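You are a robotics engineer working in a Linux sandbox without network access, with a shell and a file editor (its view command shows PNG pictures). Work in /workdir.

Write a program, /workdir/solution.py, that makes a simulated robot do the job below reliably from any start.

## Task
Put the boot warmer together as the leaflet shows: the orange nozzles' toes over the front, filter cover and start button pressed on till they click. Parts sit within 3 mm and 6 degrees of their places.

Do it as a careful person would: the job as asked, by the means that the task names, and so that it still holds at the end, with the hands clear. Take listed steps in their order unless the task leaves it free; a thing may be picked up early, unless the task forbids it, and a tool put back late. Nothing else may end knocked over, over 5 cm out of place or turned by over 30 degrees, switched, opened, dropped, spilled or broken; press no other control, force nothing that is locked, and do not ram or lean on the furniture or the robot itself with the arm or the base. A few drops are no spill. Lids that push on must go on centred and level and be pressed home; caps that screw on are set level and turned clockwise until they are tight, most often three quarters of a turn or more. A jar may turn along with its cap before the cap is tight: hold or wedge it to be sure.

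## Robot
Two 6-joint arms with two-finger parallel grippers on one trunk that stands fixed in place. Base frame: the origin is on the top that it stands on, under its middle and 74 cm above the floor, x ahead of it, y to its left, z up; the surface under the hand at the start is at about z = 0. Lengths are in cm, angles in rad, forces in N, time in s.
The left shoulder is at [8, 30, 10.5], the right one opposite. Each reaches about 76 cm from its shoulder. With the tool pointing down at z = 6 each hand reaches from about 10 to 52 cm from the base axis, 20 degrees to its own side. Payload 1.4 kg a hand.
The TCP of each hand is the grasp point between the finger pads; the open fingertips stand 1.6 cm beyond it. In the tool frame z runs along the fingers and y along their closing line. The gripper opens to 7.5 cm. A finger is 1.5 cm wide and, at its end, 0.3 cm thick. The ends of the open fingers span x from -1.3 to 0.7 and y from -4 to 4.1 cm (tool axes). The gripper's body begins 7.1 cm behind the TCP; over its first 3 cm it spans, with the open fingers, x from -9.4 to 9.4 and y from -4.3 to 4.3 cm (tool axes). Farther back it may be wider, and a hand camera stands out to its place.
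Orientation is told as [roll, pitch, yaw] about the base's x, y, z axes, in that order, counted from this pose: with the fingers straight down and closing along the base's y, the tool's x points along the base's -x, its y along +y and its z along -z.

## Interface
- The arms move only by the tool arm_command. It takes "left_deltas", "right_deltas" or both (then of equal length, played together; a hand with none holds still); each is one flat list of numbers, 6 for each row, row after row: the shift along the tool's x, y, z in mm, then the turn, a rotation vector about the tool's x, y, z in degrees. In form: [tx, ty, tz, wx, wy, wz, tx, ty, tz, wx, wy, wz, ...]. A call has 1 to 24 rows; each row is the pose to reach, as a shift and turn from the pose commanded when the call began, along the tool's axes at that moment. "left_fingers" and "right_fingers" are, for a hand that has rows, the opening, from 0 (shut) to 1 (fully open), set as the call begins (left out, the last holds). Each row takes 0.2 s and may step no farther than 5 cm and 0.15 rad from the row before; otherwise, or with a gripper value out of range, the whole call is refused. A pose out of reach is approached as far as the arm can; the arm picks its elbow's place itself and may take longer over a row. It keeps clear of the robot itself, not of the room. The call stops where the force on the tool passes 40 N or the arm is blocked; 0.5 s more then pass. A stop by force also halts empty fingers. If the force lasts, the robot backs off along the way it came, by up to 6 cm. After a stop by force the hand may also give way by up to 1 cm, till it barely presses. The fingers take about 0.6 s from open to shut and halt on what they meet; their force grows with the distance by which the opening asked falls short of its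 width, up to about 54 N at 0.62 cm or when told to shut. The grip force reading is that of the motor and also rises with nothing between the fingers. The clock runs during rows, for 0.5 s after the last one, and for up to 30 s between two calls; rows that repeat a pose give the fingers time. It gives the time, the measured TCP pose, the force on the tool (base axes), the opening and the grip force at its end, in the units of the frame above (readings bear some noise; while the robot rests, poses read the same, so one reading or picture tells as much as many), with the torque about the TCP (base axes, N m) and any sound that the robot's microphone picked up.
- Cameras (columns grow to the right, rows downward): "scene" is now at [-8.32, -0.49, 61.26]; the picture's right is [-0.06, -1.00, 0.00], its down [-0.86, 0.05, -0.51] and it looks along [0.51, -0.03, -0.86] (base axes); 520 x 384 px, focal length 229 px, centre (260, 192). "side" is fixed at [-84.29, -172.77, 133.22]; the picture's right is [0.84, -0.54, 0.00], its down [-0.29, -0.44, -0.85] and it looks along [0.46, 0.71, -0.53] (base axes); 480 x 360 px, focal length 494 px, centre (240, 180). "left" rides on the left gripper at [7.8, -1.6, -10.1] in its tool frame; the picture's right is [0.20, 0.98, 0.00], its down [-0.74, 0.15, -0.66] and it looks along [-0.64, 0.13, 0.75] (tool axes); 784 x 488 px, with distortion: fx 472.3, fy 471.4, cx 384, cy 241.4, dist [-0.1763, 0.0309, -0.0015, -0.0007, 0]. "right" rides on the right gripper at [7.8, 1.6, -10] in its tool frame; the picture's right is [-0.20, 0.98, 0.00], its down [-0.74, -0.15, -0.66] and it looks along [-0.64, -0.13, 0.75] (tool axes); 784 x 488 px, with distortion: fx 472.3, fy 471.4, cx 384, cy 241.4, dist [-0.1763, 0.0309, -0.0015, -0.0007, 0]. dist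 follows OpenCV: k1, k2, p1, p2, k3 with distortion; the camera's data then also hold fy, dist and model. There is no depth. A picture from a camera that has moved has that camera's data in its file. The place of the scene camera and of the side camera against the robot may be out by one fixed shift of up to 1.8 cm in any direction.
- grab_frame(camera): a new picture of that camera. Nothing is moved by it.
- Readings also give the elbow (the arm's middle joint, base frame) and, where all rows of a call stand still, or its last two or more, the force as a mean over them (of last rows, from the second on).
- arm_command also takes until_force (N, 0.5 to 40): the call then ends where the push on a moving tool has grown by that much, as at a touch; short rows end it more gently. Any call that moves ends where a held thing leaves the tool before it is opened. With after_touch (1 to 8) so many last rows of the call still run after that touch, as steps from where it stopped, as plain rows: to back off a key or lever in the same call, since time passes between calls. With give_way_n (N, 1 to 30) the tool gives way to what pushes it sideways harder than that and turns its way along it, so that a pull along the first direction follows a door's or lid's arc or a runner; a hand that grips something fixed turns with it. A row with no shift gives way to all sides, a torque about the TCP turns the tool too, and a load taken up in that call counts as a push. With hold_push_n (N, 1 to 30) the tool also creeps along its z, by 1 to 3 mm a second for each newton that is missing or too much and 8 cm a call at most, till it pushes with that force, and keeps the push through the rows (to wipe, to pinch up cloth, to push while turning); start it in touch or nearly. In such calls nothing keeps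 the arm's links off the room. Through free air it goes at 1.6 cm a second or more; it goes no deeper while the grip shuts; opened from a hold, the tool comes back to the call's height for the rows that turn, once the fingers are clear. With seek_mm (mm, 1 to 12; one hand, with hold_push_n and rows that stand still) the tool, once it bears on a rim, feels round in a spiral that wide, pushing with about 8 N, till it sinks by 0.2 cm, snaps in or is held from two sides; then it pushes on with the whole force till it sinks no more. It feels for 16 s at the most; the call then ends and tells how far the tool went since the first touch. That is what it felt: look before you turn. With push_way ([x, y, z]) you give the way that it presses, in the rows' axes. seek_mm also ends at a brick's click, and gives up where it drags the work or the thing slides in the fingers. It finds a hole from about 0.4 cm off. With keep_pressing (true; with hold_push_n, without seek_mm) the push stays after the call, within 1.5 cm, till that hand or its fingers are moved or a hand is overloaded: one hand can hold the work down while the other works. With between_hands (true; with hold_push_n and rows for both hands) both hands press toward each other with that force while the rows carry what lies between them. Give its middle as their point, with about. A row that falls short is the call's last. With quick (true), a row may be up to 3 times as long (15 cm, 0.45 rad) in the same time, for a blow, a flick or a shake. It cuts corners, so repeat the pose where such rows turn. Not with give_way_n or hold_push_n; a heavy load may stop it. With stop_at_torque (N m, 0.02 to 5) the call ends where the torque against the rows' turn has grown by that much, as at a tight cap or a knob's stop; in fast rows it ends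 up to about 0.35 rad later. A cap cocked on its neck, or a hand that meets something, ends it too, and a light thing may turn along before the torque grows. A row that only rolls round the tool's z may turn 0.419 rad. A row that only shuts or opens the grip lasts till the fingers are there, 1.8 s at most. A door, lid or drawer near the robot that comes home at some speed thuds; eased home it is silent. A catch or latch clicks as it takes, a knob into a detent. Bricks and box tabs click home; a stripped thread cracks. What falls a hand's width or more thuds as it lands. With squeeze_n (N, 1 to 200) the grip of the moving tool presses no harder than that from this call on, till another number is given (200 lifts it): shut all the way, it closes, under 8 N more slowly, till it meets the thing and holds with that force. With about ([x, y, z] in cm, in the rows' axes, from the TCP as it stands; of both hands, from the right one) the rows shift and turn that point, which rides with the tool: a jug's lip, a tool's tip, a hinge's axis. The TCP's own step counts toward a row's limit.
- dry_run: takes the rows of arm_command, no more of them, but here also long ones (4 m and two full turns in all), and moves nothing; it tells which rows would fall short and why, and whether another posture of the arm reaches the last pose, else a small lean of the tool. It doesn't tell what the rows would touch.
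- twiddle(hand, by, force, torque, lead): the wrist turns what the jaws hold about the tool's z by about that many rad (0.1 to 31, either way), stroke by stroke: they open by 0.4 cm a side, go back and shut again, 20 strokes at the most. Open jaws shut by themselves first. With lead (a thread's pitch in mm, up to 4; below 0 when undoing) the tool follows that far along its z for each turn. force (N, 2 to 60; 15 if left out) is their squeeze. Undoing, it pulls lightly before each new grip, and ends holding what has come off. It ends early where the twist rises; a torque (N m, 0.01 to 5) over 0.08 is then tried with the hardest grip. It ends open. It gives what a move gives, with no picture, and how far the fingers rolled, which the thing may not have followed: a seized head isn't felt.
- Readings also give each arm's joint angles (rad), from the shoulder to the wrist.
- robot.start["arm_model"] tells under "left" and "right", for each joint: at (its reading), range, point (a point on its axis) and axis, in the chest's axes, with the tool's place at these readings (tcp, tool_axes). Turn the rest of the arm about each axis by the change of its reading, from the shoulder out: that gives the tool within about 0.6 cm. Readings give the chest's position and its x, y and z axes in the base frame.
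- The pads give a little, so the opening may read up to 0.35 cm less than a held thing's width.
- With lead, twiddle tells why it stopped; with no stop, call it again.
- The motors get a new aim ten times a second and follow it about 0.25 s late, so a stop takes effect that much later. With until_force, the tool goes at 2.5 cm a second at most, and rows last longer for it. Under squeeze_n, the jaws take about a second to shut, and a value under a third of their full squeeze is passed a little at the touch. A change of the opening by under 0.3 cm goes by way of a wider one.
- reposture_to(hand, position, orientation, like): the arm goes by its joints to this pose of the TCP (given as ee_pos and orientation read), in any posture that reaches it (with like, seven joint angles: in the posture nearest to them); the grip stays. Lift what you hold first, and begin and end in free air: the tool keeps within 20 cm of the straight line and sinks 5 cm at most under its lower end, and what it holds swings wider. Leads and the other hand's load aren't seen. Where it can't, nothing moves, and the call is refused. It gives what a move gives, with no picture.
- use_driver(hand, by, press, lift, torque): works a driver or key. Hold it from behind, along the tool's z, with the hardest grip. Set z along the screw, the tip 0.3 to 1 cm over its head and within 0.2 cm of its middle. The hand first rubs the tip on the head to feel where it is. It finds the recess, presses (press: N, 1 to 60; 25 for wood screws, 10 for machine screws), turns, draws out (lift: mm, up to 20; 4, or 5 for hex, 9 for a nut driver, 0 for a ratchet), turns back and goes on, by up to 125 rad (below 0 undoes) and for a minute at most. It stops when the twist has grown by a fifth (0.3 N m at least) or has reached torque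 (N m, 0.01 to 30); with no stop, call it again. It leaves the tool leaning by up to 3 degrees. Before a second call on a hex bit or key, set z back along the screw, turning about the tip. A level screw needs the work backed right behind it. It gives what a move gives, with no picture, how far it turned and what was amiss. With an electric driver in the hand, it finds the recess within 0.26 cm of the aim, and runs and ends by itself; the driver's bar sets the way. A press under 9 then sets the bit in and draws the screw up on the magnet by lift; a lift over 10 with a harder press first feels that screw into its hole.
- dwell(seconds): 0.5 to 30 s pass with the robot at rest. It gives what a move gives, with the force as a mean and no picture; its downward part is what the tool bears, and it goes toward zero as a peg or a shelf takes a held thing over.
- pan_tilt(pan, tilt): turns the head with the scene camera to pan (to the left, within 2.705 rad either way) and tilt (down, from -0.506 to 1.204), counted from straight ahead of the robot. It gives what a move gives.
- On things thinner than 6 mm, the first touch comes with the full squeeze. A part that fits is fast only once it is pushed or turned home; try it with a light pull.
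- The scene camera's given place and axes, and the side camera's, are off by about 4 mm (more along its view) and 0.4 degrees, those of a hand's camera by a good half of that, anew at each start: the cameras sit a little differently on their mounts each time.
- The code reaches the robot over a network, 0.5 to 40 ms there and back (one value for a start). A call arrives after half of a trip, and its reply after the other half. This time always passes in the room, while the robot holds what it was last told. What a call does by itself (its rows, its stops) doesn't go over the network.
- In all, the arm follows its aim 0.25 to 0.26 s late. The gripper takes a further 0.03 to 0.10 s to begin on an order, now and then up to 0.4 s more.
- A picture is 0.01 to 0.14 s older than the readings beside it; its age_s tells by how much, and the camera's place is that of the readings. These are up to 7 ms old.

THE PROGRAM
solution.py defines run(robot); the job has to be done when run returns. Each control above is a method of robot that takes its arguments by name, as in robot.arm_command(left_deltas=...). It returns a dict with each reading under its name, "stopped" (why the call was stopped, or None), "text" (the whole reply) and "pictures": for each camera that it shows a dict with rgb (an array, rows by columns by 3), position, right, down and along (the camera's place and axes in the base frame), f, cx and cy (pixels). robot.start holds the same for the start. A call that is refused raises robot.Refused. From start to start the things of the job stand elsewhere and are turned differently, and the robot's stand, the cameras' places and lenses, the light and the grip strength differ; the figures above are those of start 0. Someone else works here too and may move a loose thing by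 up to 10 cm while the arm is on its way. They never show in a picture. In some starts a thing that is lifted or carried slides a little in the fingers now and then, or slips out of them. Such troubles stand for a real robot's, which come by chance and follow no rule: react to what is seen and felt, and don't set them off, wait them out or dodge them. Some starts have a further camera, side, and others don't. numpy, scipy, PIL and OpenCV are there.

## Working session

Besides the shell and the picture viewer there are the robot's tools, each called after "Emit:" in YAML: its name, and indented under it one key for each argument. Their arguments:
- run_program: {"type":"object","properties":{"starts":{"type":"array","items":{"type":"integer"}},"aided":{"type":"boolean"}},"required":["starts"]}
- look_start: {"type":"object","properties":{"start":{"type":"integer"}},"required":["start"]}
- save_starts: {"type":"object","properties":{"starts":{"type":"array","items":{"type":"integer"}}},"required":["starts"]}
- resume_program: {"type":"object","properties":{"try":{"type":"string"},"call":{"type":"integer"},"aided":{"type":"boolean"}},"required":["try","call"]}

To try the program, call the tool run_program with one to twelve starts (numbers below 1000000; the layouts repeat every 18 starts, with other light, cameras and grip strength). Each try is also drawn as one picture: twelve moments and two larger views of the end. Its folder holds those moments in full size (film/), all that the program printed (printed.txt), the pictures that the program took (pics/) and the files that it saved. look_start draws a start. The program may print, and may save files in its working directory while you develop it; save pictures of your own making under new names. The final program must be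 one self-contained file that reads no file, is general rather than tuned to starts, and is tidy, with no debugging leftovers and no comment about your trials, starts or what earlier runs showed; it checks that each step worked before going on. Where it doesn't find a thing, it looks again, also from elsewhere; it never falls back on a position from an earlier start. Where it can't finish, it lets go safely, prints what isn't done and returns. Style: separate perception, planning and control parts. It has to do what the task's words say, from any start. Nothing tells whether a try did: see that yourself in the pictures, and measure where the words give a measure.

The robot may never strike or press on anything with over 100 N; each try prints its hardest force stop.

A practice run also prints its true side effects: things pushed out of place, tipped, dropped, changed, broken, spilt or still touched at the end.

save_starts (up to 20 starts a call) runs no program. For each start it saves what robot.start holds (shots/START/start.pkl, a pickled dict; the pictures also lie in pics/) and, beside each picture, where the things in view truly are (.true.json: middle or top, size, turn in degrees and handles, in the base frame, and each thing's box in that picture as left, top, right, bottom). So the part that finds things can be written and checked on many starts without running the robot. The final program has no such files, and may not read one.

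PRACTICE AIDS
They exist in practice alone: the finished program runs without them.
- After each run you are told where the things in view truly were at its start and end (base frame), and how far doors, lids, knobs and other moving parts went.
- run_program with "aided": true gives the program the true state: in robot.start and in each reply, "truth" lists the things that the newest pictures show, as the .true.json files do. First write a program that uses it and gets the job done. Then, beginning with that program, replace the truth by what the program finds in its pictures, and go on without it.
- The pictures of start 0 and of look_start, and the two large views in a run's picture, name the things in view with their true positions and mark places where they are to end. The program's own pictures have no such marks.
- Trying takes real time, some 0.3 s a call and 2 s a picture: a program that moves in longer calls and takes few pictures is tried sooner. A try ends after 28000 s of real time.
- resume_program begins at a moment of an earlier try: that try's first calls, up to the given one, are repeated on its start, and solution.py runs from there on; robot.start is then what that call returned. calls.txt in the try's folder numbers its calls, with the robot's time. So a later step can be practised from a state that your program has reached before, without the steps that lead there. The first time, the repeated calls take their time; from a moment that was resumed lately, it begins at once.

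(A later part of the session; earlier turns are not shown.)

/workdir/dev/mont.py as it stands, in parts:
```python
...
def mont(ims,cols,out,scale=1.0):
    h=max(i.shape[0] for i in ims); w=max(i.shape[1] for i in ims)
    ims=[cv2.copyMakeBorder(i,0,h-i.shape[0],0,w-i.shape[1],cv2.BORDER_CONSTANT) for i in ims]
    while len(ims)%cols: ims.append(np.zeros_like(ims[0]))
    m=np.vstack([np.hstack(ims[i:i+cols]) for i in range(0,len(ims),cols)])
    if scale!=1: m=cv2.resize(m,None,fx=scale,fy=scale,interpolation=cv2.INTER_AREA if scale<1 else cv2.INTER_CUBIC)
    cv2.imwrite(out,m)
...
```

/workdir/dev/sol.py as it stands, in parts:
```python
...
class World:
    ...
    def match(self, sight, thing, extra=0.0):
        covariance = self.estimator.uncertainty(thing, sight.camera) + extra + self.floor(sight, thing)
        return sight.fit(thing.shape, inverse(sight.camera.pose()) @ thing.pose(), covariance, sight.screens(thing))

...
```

```bash
cd /workdir; sed -n 60,200p runs/020_start150/log.txt | grep -v " n[0-9]* \[" | cut -c1-260
```

```text
#55 LOOK 17 right base:1.00/0.0 orang:0.97/0.8 grey:0.94/0.4 air:0.83/0.6 grey:0.98/0.1 black:0.98/1.0 grey:0.95/0.8 | err base[-0.02  0.02 -0.13]t0/0.1 air[ 0.23  0.11 -0.2 ]t0/0.7
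FAULT hover air filter up 1.0 tilt 3
SETBACK fault injected
CHECKPOINT 59
#62 LOOK 18 scene base:0.90/0.9 pan:0.93/0.9 cover:0.96/1.0 grey:0.95/1.0 grey:0.91/1.0 orang:0.92/1.0 grey:0.94/1.0 orang:0.94/1.0 black:0.94/1.0 grey:0.91/1.0 teal:1.00/1.0 black:0.92/1.0 teal:0.99/1.0 cedar:0.94/1.0 butto:0.96/0.9 | err base[-0.02  0.02 -0.
FOUND MISSING ['air filter']
#64 LOOK 19 right base:0.87/0.2 grey:0.96/1.0 teal:0.99/1.0 orang:0.94/0.7 grey:0.99/0.4 black:0.98/0.3 | err base[-0.01  0.01 -0.13]t0/0.1 air[ 0.18  0.32 -6.82]t0/0.0 LOST:air
FOUND MISSING ['air filter']
#67 LOOK 20 right base:0.96/0.0 pan:0.98/0.1 orang:0.90/1.0 grey:0.96/1.0 teal:1.00/1.0 butto:1.00/1.0 | err base[-0.    0.01 -0.13]t0/0.0 air[ 0.18  0.32 -6.82]t0/0.0 LOST:air
FOUND MISSING ['air filter']
#70 LOOK 21 left orang:0.95/1.0 grey:0.92/1.0 teal:0.99/1.0 butto:0.99/0.6 | err base[-0.01  0.01 -0.13]t0/0.0 air[ 0.18  0.32 -6.82]t0/0.0 LOST:air
FOUND MISSING ['air filter']
#73 LOOK 22 left base:0.88/0.6 pan:0.91/0.5 cover:0.78/0.5 orang:0.93/1.0 black:0.94/0.9 | err base[-0.01  0.01 -0.13]t0/0.0 air[ 0.18  0.32 -6.82]t0/0.0 LOST:air
FOUND MISSING ['air filter']
#76 LOOK 23 left cover:0.91/1.0 orang:0.93/0.5 black:0.91/0.9 cedar:0.93/0.9 | err base[-0.01  0.   -0.13]t0/0.0 air[ 0.18  0.32 -6.82]t0/0.0 LOST:air
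FOUND MISSING ['air filter']
#79 LOOK 24 right orang:0.97/1.0 grey:0.98/0.2 black:0.92/1.0 | err base[ 0.   -0.03 -0.13]t0/0.0 air[ 0.18  0.32 -6.82]t0/0.0 LOST:air
FOUND MISSING ['air filter']
#81 LOOK 25 right  | err base[ 0.   -0.03 -0.13]t0/0.0 air[ 0.18  0.32 -6.82]t0/0.0 LOST:air
FOUND MISSING ['air filter']
#83 LOOK 26 right base:0.84/0.2 pan:0.99/0.0 grey:0.98/1.0 orang:0.97/0.1 teal:1.00/1.0 black:1.00/0.1 orang:0.92/0.3 grey:1.00/0.2 teal:1.00/1.0 butto:0.98/0.6 | err base[ 0.01 -0.03 -0.13]t0/0.0 air[ 0.18  0.32 -6.82]t0/0.0 LOST:air
FOUND MISSING ['air filter']
#86 LOOK 27 left grey:0.92/1.0 black:0.79/0.9 teal:0.97/0.7 grey:1.00/0.2 orang:0.94/1.0 black:0.93/0.3 | err base[ 0.01 -0.03 -0.13]t0/0.0 air[ 0.18  0.32 -6.82]t0/0.0 LOST:air
FOUND MISSING ['air filter']
#89 LOOK 28 right orang:0.96/0.3 grey:0.96/0.7 black:0.79/0.9 | err base[ 0.01 -0.04 -0.13]t0/0.0 air[ 0.18  0.32 -6.82]t0/0.0 LOST:air
FOUND MISSING ['air filter']
#92 LOOK 29 left base:0.96/0.1 grey:0.91/1.0 black:0.76/0.9 teal:0.93/0.4 cover:0.79/0.4 orang:0.97/0.2 black:1.00/0.1 | err base[ 0.01 -0.03 -0.13]t0/0.1 air[ 0.18  0.32 -6.82]t0/0.0 LOST:air
FOUND MISSING ['air filter']
#95 LOOK 30 left  | err base[ 0.01 -0.03 -0.13]t0/0.1 air[ 0.18  0.32 -6.82]t0/0.0 LOST:air
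FOUND MISSING ['air filter']
TRANSFER air filter right at [41.6 -2.6  0. ] -> slot [22.  -5.7  5.4] lean 0 tilt 50 wide 5.4 cost 3.3 real 290s
#98 LOOK 31 right base:0.88/0.3 teal:0.92/0.9 grey:0.97/0.5 black:1.00/0.2 orang:0.93/0.6 grey:0.86/0.7 grey:0.97/1.0 teal:1.00/1.0 butto:0.99/1.0 | err base[ 0.02 -0.03 -0.13]t0/0.1 air[20.25  4.55 -6.82]t0/0.0
#100 LOOK 32 right base:0.87/0.3 teal:0.90/1.0 grey:0.83/0.5 orang:0.90/0.6 grey:0.95/0.8 teal:0.99/0.5 butto:0.99/1.0 | err base[ 0.01 -0.01 -0.13]t0/0.1 air[20.25  4.57 -6.82]t0/0.0
#106 LOOK 33 right base:0.94/0.2 teal:0.23/0.8 grey:0.66/0.6 air:0.39/0.7 black:0.79/0.4 orang:0.92/0.7 grey:0.28/0.7 grey:0.94/1.0 teal:0.99/1.0 butto:0.89/1.0 | err base[ 0.01 -0.01 -0.13]t0/0.1 teal[ 0.39 -0.11 -3.01]t0/0.1 air[20.16  4.56 -3.98]t0/0.7 LOST
SETBACK the air filter has not come up with the fingers
CHECKPOINT 106
#109 LOOK 34 scene base:0.90/0.9 pan:0.94/0.9 cover:0.97/1.0 grey:0.94/1.0 grey:0.90/1.0 grey:0.92/0.7 orang:0.92/1.0 grey:1.00/0.3 orang:0.94/1.0 black:0.94/1.0 black:0.92/1.0 teal:0.96/1.0 teal:0.99/1.0 air:0.30/0.5? cedar:0.94/1.0 butto:0.96/0.9 | err base[
FOUND teal[37.4 34.8  3.4]t0 grey[33.2 49.4  5.1]t0 MISSING []
TRANSFER air filter right at [40.5 -6.1  6.2] -> table [ 36.  -10.5   0. ] lean 0 tilt 50 wide 5.4 cost 6.0 real 327s
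#111 LOOK 35 right grey:0.94/0.8 air:0.75/1.0*? black:0.95/1.0 | err base[ 0.01 -0.02 -0.13]t0/0.1 grey[-28.06   7.83  -0.06]t0/0.0 teal[ 4.5  47.11 -3.5 ]t0/0.0 air[10.02 -5.98 -2.77]t0/0.6
#117 LOOK 36 right grey:0.95/0.7 air:0.37/0.9 black:0.94/1.0 | err base[ 0.01 -0.02 -0.13]t0/0.1 grey[-28.06   7.83  -0.06]t0/0.0 teal[-1.   43.91 -0.  ]t0/0.0 air[14.7  -3.4  -6.82]t0/0.0 LOST:air
CHECKPOINT 117
#119 LOOK 37 scene base:0.90/0.9 pan:0.94/0.9 cover:0.96/1.0 grey:0.94/1.0 grey:0.89/1.0 grey:0.91/0.7 orang:0.91/1.0 grey:0.95/1.0 orang:0.94/1.0 black:0.94/1.0 black:0.91/1.0 teal:0.96/1.0 teal:0.99/1.0 air:0.48/1.0? cedar:0.93/1.0 butto:0.96/0.9 | err base[
FOUND MISSING ['air filter']
#121 LOOK 38 right base:0.73/0.4 pan:1.00/0.1 cover:0.94/0.1 grey:0.98/1.0 orang:0.91/1.0 grey:0.98/0.9 black:1.00/0.2 air:0.43/1.0? teal:0.99/1.0 teal:0.99/1.0 | err base[-0.   -0.02 -0.14]t0/0.0 grey[-28.08   7.82  -0.06]t0/0.0 teal[-1.27 49.48 -0.  ]t0/0.0 
FOUND teal[38.7 -9.4  3.4]t0 MISSING ['air filter']
#124 LOOK 39 left base:0.81/0.3 grey:0.95/1.0 black:0.91/0.8 cover:0.85/0.2 teal:1.00/0.2 orang:0.93/0.5 black:0.96/0.7 air:0.17/1.0? | err base[-0.   -0.03 -0.14]t0/0.0 grey[-28.07   7.82  -0.06]t0/0.0 air[14.7  -3.4  -6.82]t0/0.0 LOST:air
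FOUND MISSING ['air filter']
#127 LOOK 40 left base:0.64/0.1 pan:0.99/0.1 cover:0.95/0.9 orang:0.95/1.0 grey:0.99/0.5 black:0.92/1.0 air:0.00/0.4? cedar:0.92/1.0 | err base[-0.   -0.02 -0.13]t0/0.0 grey[-28.07   7.82  -0.06]t0/0.0 air[14.7  -3.4  -6.82]t0/0.0 LOST:air
FOUND MISSING ['air filter']
#131 LOOK 41 left cover:0.97/0.7 orang:0.97/0.2 black:0.92/0.8 | err base[-0.   -0.02 -0.13]t0/0.0 grey[-28.07   7.82  -0.06]t0/0.0 air[14.7  -3.4  -6.82]t0/0.0 LOST:air
FOUND MISSING ['air filter']
#135 LOOK 42 right base:0.94/0.1 pan:0.97/0.2 orang:0.93/1.0 grey:0.96/1.0 grey:0.96/1.0 teal:1.00/1.0 butto:0.99/1.0 | err base[-0.01 -0.02 -0.14]t0/0.0 grey[-28.2   11.05  -0.05]t0/0.0 air[14.7  -3.4  -6.82]t0/0.0 LOST:air LOST:grey
FOUND grey[32.6 52.2  5.2]t0 MISSING ['air filter']
#137 LOOK 43 right cover:0.94/0.1 orang:0.96/1.0 grey:0.97/0.9 black:0.96/0.8 | err base[-0.01 -0.02 -0.14]t0/0.0 grey[-28.21  11.    -0.05]t0/0.0 air[14.7  -3.4  -6.82]t0/0.0 LOST:air LOST:grey
FOUND MISSING ['air filter', 'grey tube']
#139 LOOK 44 right orang:0.92/0.4 grey:0.94/0.9 black:0.81/0.9 | err base[-0.01 -0.02 -0.14]t0/0.0 grey[-28.21  11.    -0.05]t0/0.0 air[14.7  -3.4  -6.82]t0/0.0 LOST:air LOST:grey
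FOUND MISSING ['air filter', 'grey tube']
#142 LOOK 45 left  | err base[-0.01 -0.02 -0.14]t0/0.0 grey[-28.21  11.    -0.05]t0/0.0 air[14.7  -3.4  -6.82]t0/0.0 LOST:air LOST:grey
FOUND MISSING ['air filter', 'grey tube']
#144 LOOK 46 left grey:0.92/0.8? grey:0.86/1.0 teal:0.96/1.0 butto:1.00/0.2 | err base[-0.01 -0.02 -0.14]t0/0.0 grey[-28.2   11.17  -0.06]t0/0.0 air[14.7  -3.4  -6.82]t0/0.0 LOST:air LOST:grey
FOUND MISSING ['air filter', 'grey tube']
#146 LOOK 47 left  | err base[-0.01 -0.02 -0.14]t0/0.0 grey[-28.2   11.17  -0.06]t0/0.0 air[14.7  -3.4  -6.82]t0/0.0 LOST:air LOST:grey
FOUND grey[61.4 41.5  5.1]t0 MISSING ['air filter']
#149 LOOK 48 right base:1.00/0.0 pan:0.99/0.0 black:0.89/0.9 orang:0.93/1.0 grey:0.94/1.0 grey:0.95/1.0 teal:1.00/1.0 butto:0.98/0.7 | err base[-0.01 -0.03 -0.14]t0/0.0 air[14.7  -3.4  -6.82]t0/0.0 LOST:air
FOUND MISSING ['air filter']
#152 LOOK 49 right  | err base[-0.01 -0.03 -0.14]t0/0.0 air[14.7  -3.4  -6.82]t0/0.0 LOST:air
FOUND MISSING ['air filter']
#155 LOOK 50 left base:0.87/0.6 pan:0.91/0.9 grey:0.99/1.0 cover:0.84/1.0 black:0.97/0.3 orang:1.00/0.1 black:0.92/1.0 cedar:0.91/1.0 | err base[-0.02 -0.02 -0.14]t0/0.0 air[14.7  -3.4  -6.82]t0/0.0 LOST:air
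FOUND MISSING ['air filter']
TRANSFER cedar cartridge right at [ 14.6 -22.7   0. ] -> slot [22.8 -1.4  5.4] lean 0 tilt 10 wide 4.6 cost 0.6 real 539s
```

```bash
cd /workdir; python3 dev/mont.py v/a.jpg 2 0.55 runs/020_start150/ov/031.jpg runs/020_start150/ov/033.jpg runs/020_start150/ov/034.jpg runs/020_start150/ov/019.jpg; cat dev/mont.py
```

```text
import sys,cv2,numpy as np
def mont(ims,cols,out,scale=1.0):
    h=max(i.shape[0] for i in ims); w=max(i.shape[1] for i in ims)
    ims=[cv2.copyMakeBorder(i,0,h-i.shape[0],0,w-i.shape[1],cv2.BORDER_CONSTANT) for i in ims]
    while len(ims)%cols: ims.append(np.zeros_like(ims[0]))
    m=np.vstack([np.hstack(ims[i:i+cols]) for i in range(0,len(ims),cols)])
    if scale!=1: m=cv2.resize(m,None,fx=scale,fy=scale,interpolation=cv2.INTER_AREA if scale<1 else cv2.INTER_CUBIC)
    cv2.imwrite(out,m)
if __name__=='__main__':
    out,cols,scale=sys.argv[1],int(sys.argv[2]),float(sys.argv[3])
    ims=[]
    for f in sys.argv[4:]:
        i=cv2.imread(f)
        if 'left' in f or 'right' in f: i=i[::-1,::-1].copy()
        cv2.putText(i,f.split('/')[-1][:-4],(4,16),0,0.5,(0,255,255),1); ims.append(i)
    mont(ims,cols,out,scale)
```

View /workdir/v/a.jpg

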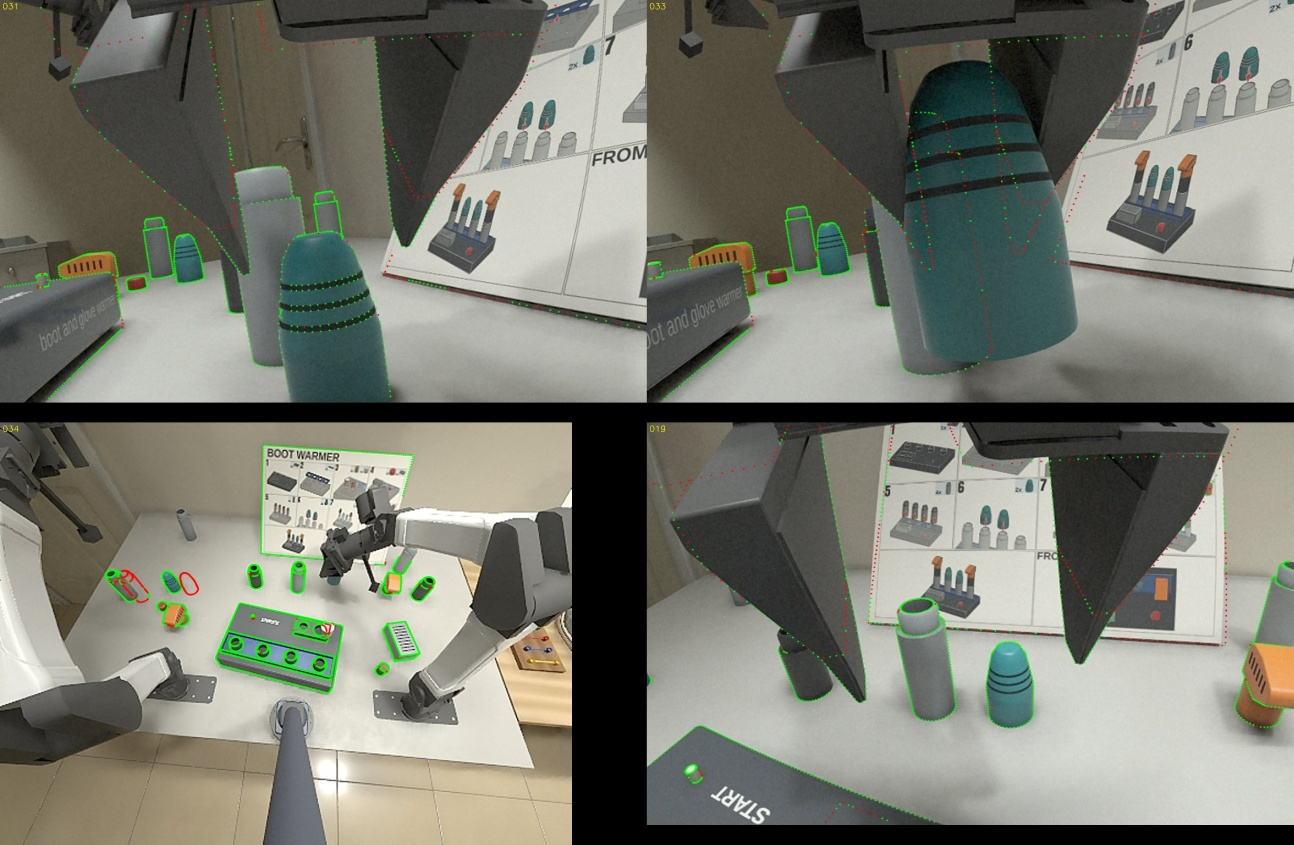

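```bash
cd /workdir; cat > dev/t_conf.py <<'E'
import sys,re,glob
NM={'drip pan':'pan','air filter':'air','cedar cartridge':'cedar','start button':'butto','filter cover':'cover','grey tube':'grey','black tube':'black','teal nozzle':'teal','orange nozzle':'orang'}
rows=[]
for r in sys.argv[1:]:
    L=open(r+'/log.txt').read().split('\n')
    for i,l in enumerate(L):
        m=re.match(r'TRANSFER (\w+ \w+) ',l)
        if not m: continue
        looks=[x for x in L[i+1:i+14] if ' LOOK ' in x][:2]
        v=[]
        for x in looks:
            k=re.findall(NM[m[1]]+r':([\d.]+)/([\d.]+)',x.split('|')[0])
            v.append(tuple(map(float,k[0])) if k else None)
        rows.append((r[-12:],m[1],v))
print(len(rows))
for r in rows:
    v=[x for x in r[2] if x]
    if len(v)<2 or max(x[0] for x in v)<0.8 or max(x[1] for x in v)<0.6 or min(x[0] for x in v)<0.66: print(r)
E
python3 dev/t_conf.py runs/016* runs/018* runs/015* runs/019*
```

```text
453
('016_start124', 'air filter', [(0.76, 1.0), (0.58, 1.0)])
('016_start126', 'air filter', [(0.57, 0.9), (0.69, 0.7)])
('016_start128', 'air filter', [(0.69, 1.0), (0.75, 1.0)])
('016_start128', 'grey tube', [(0.94, 0.2), (0.88, 0.1)])
('016_start129', 'air filter', [(0.7, 1.0), (0.7, 1.0)])
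('016_start129', 'grey tube', [(0.76, 0.9), (0.79, 1.0)])
('016_start129', 'orange nozzle', [(0.73, 0.8), (0.73, 0.9)])
('016_start130', 'drip pan', [(0.97, 0.5), (0.97, 0.5)])
('016_start130', 'cedar cartridge', [(0.71, 1.0), (0.75, 1.0)])
('016_start130', 'grey tube', [(0.78, 0.9), (0.79, 0.9)])
('016_start131', 'cedar cartridge', [(0.79, 1.0), (0.77, 1.0)])
('016_start131', 'air filter', [(0.66, 1.0), (0.79, 1.0)])
('018_start127', 'air filter', [(0.75, 1.0), (0.69, 1.0)])
('018_start127', 'grey tube', [(0.78, 0.9), (0.77, 1.0)])
('018_start138', 'air filter', [(0.67, 1.0), (0.76, 1.0)])
('018_start139', 'air filter', [(0.78, 1.0), (0.7, 1.0)])
('018_start139', 'start button', [(0.97, 0.4), None])
('018_start139', 'grey tube', [(0.78, 0.9), (0.75, 1.0)])
('018_start139', 'grey tube', [(0.77, 0.9), (0.77, 1.0)])
('018_start139', 'orange nozzle', [(0.86, 0.8), (0.63, 1.0)])
('018_start141', 'orange nozzle', [(0.78, 0.8), (0.79, 0.9)])
('018_start142', 'air filter', [(0.75, 1.0), (0.61, 1.0)])
('018_start142', 'black tube', [(0.0, 1.0), (0.9, 1.0)])
('018_start143', 'air filter', [(0.61, 1.0), (0.68, 1.0)])
('015_start100', 'air filter', [(0.68, 1.0), (0.73, 1.0)])
('015_start104', 'grey tube', [(0.78, 0.9), (0.78, 1.0)])
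('015_start116', 'air filter', [(0.7, 1.0), (0.79, 1.0)])
('015_start116', 'cedar cartridge', [(0.76, 1.0), (0.77, 1.0)])
('015_start116', 'black tube', [(0.04, 1.0), (0.9, 1.0)])
('015_start116', 'orange nozzle', [(0.79, 0.8), (0.69, 0.9)])
('015_start124', 'air filter', [(0.79, 1.0), (0.71, 1.0)])
('015_start124', 'grey tube', [(0.89, 0.3), (0.89, 0.3)])
('015_start124', 'grey tube', [(0.89, 0.3), (0.88, 0.3)])
('015_start124', 'grey tube', [(0.88, 0.3), (0.87, 0.3)])
('015_start124', 'grey tube', [(0.89, 0.3), (0.89, 0.3)])
('015_start124', 'grey tube', [(0.77, 1.0), (0.73, 1.0)])
('015_start124', 'grey tube', [(0.79, 1.0), (0.74, 1.0)])
('015_start124', 'grey tube', [(0.78, 1.0), (0.7, 1.0)])
('015_start124', 'grey tube', [(0.76, 1.0), (0.72, 1.0)])
('015_start124', 'grey tube', [(0.77, 1.0), (0.72, 1.0)])
('015_start124', 'grey tube', [(0.79, 1.0), (0.71, 1.0)])
('015_start124', 'grey tube', [(0.78, 1.0), (0.71, 1.0)])
('015_start124', 'grey tube', [(0.74, 1.0), (0.69, 1.0)])
('015_start124', 'grey tube', [(0.76, 1.0), (0.75, 1.0)])
('015_start124', 'grey tube', [(0.77, 1.0), (0.7, 1.0)])
('015_start124', 'grey tube', [(0.73, 1.0), (0.74, 1.0)])
('015_start124', 'grey tube', [(0.76, 1.0), (0.72, 1.0)])
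('015_start124', 'grey tube', [(0.79, 1.0), (0.71, 1.0)])
('015_start124', 'grey tube', [(0.79, 1.0), (0.7, 1.0)])
('015_start124', 'grey tube', [(0.78, 1.0), (0.7, 1.0)])
('015_start124', 'grey tube', [(0.75, 1.0), (0.7, 1.0)])
('015_start124', 'grey tube', [(0.74, 1.0), (0.73, 1.0)])
('015_start124', 'grey tube', [(0.76, 1.0), (0.7, 1.0)])
('015_start124', 'grey tube', [(0.74, 1.0), (0.7, 1.0)])
('019_start144', 'air filter', [(0.6, 1.0), (0.72, 0.8)])
('019_start144', 'grey tube', [(0.67, 0.9), (0.76, 1.0)])
('019_start146', 'air filter', [(0.7, 1.0), (0.66, 1.0)])
('019_start146', 'grey tube', [(0.82, 1.0), (0.64, 1.0)])
('019_start146', 'teal nozzle', [(0.62, 0.4), (0.6, 0.4)])
('019_start146', 'teal nozzle', [(0.21, 0.9), (0.32, 1.0)])
('019_start146', 'teal nozzle', [(0.65, 0.4), (0.73, 0.3)])
('019_start146', 'teal nozzle', [(0.29, 0.8), (0.35, 1.0)])
('019_start146', 'teal nozzle', [(0.34, 1.0), (0.73, 1.0)])
('019_start146', 'teal nozzle', [(0.31, 1.0), (0.72, 1.0)])
('019_start146', 'teal nozzle', [(0.39, 1.0), (0.72, 1.0)])
('019_start149', 'cedar cartridge', [(0.78, 1.0), (0.75, 1.0)])
('019_start149', 'air filter', [(0.77, 1.0), (0.64, 1.0)])
('019_start149', 'grey tube', [(0.79, 0.9), (0.79, 1.0)])
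('019_start149', 'grey tube', [(0.75, 0.9), (0.78, 1.0)])
('019_start149', 'orange nozzle', [(0.7, 0.8), (0.73, 0.9)])
('019_start151', 'air filter', [(0.55, 1.0), (0.62, 1.0)])
('019_start151', 'grey tube', [(0.91, 0.3), (0.89, 0.1)])
('019_start151', 'orange nozzle', [(0.78, 0.8), (0.78, 0.9)])
```

```bash
cd /workdir; cat > dev/t_air.py <<'E'
import sys,re,cv2,numpy as np
from mont import mont
kind=sys.argv[1]; ims=[]
for r in sys.argv[2:]:
    L=open(f'/workdir/runs/{r}/log.txt').read().split('\n')
    i=[i for i,l in enumerate(L) if l.startswith('TRANSFER '+kind)][0]
    for x in [x for x in L[i+1:i+14] if ' LOOK ' in x][:2]:
        n=int(x.split()[2]); im=cv2.imread(f'/workdir/runs/{r}/ov/{n:03d}.jpg'); h,w=im.shape[:2]
        ims.append(im[int(.3*h):,int(.28*w):int(.78*w)])
mont(ims,4,'/workdir/v/a.jpg',0.6)
E
cd dev; python3 t_air.py air 016_start126 019_start151 018_start143 018_start142
```

```text
(no output)
```

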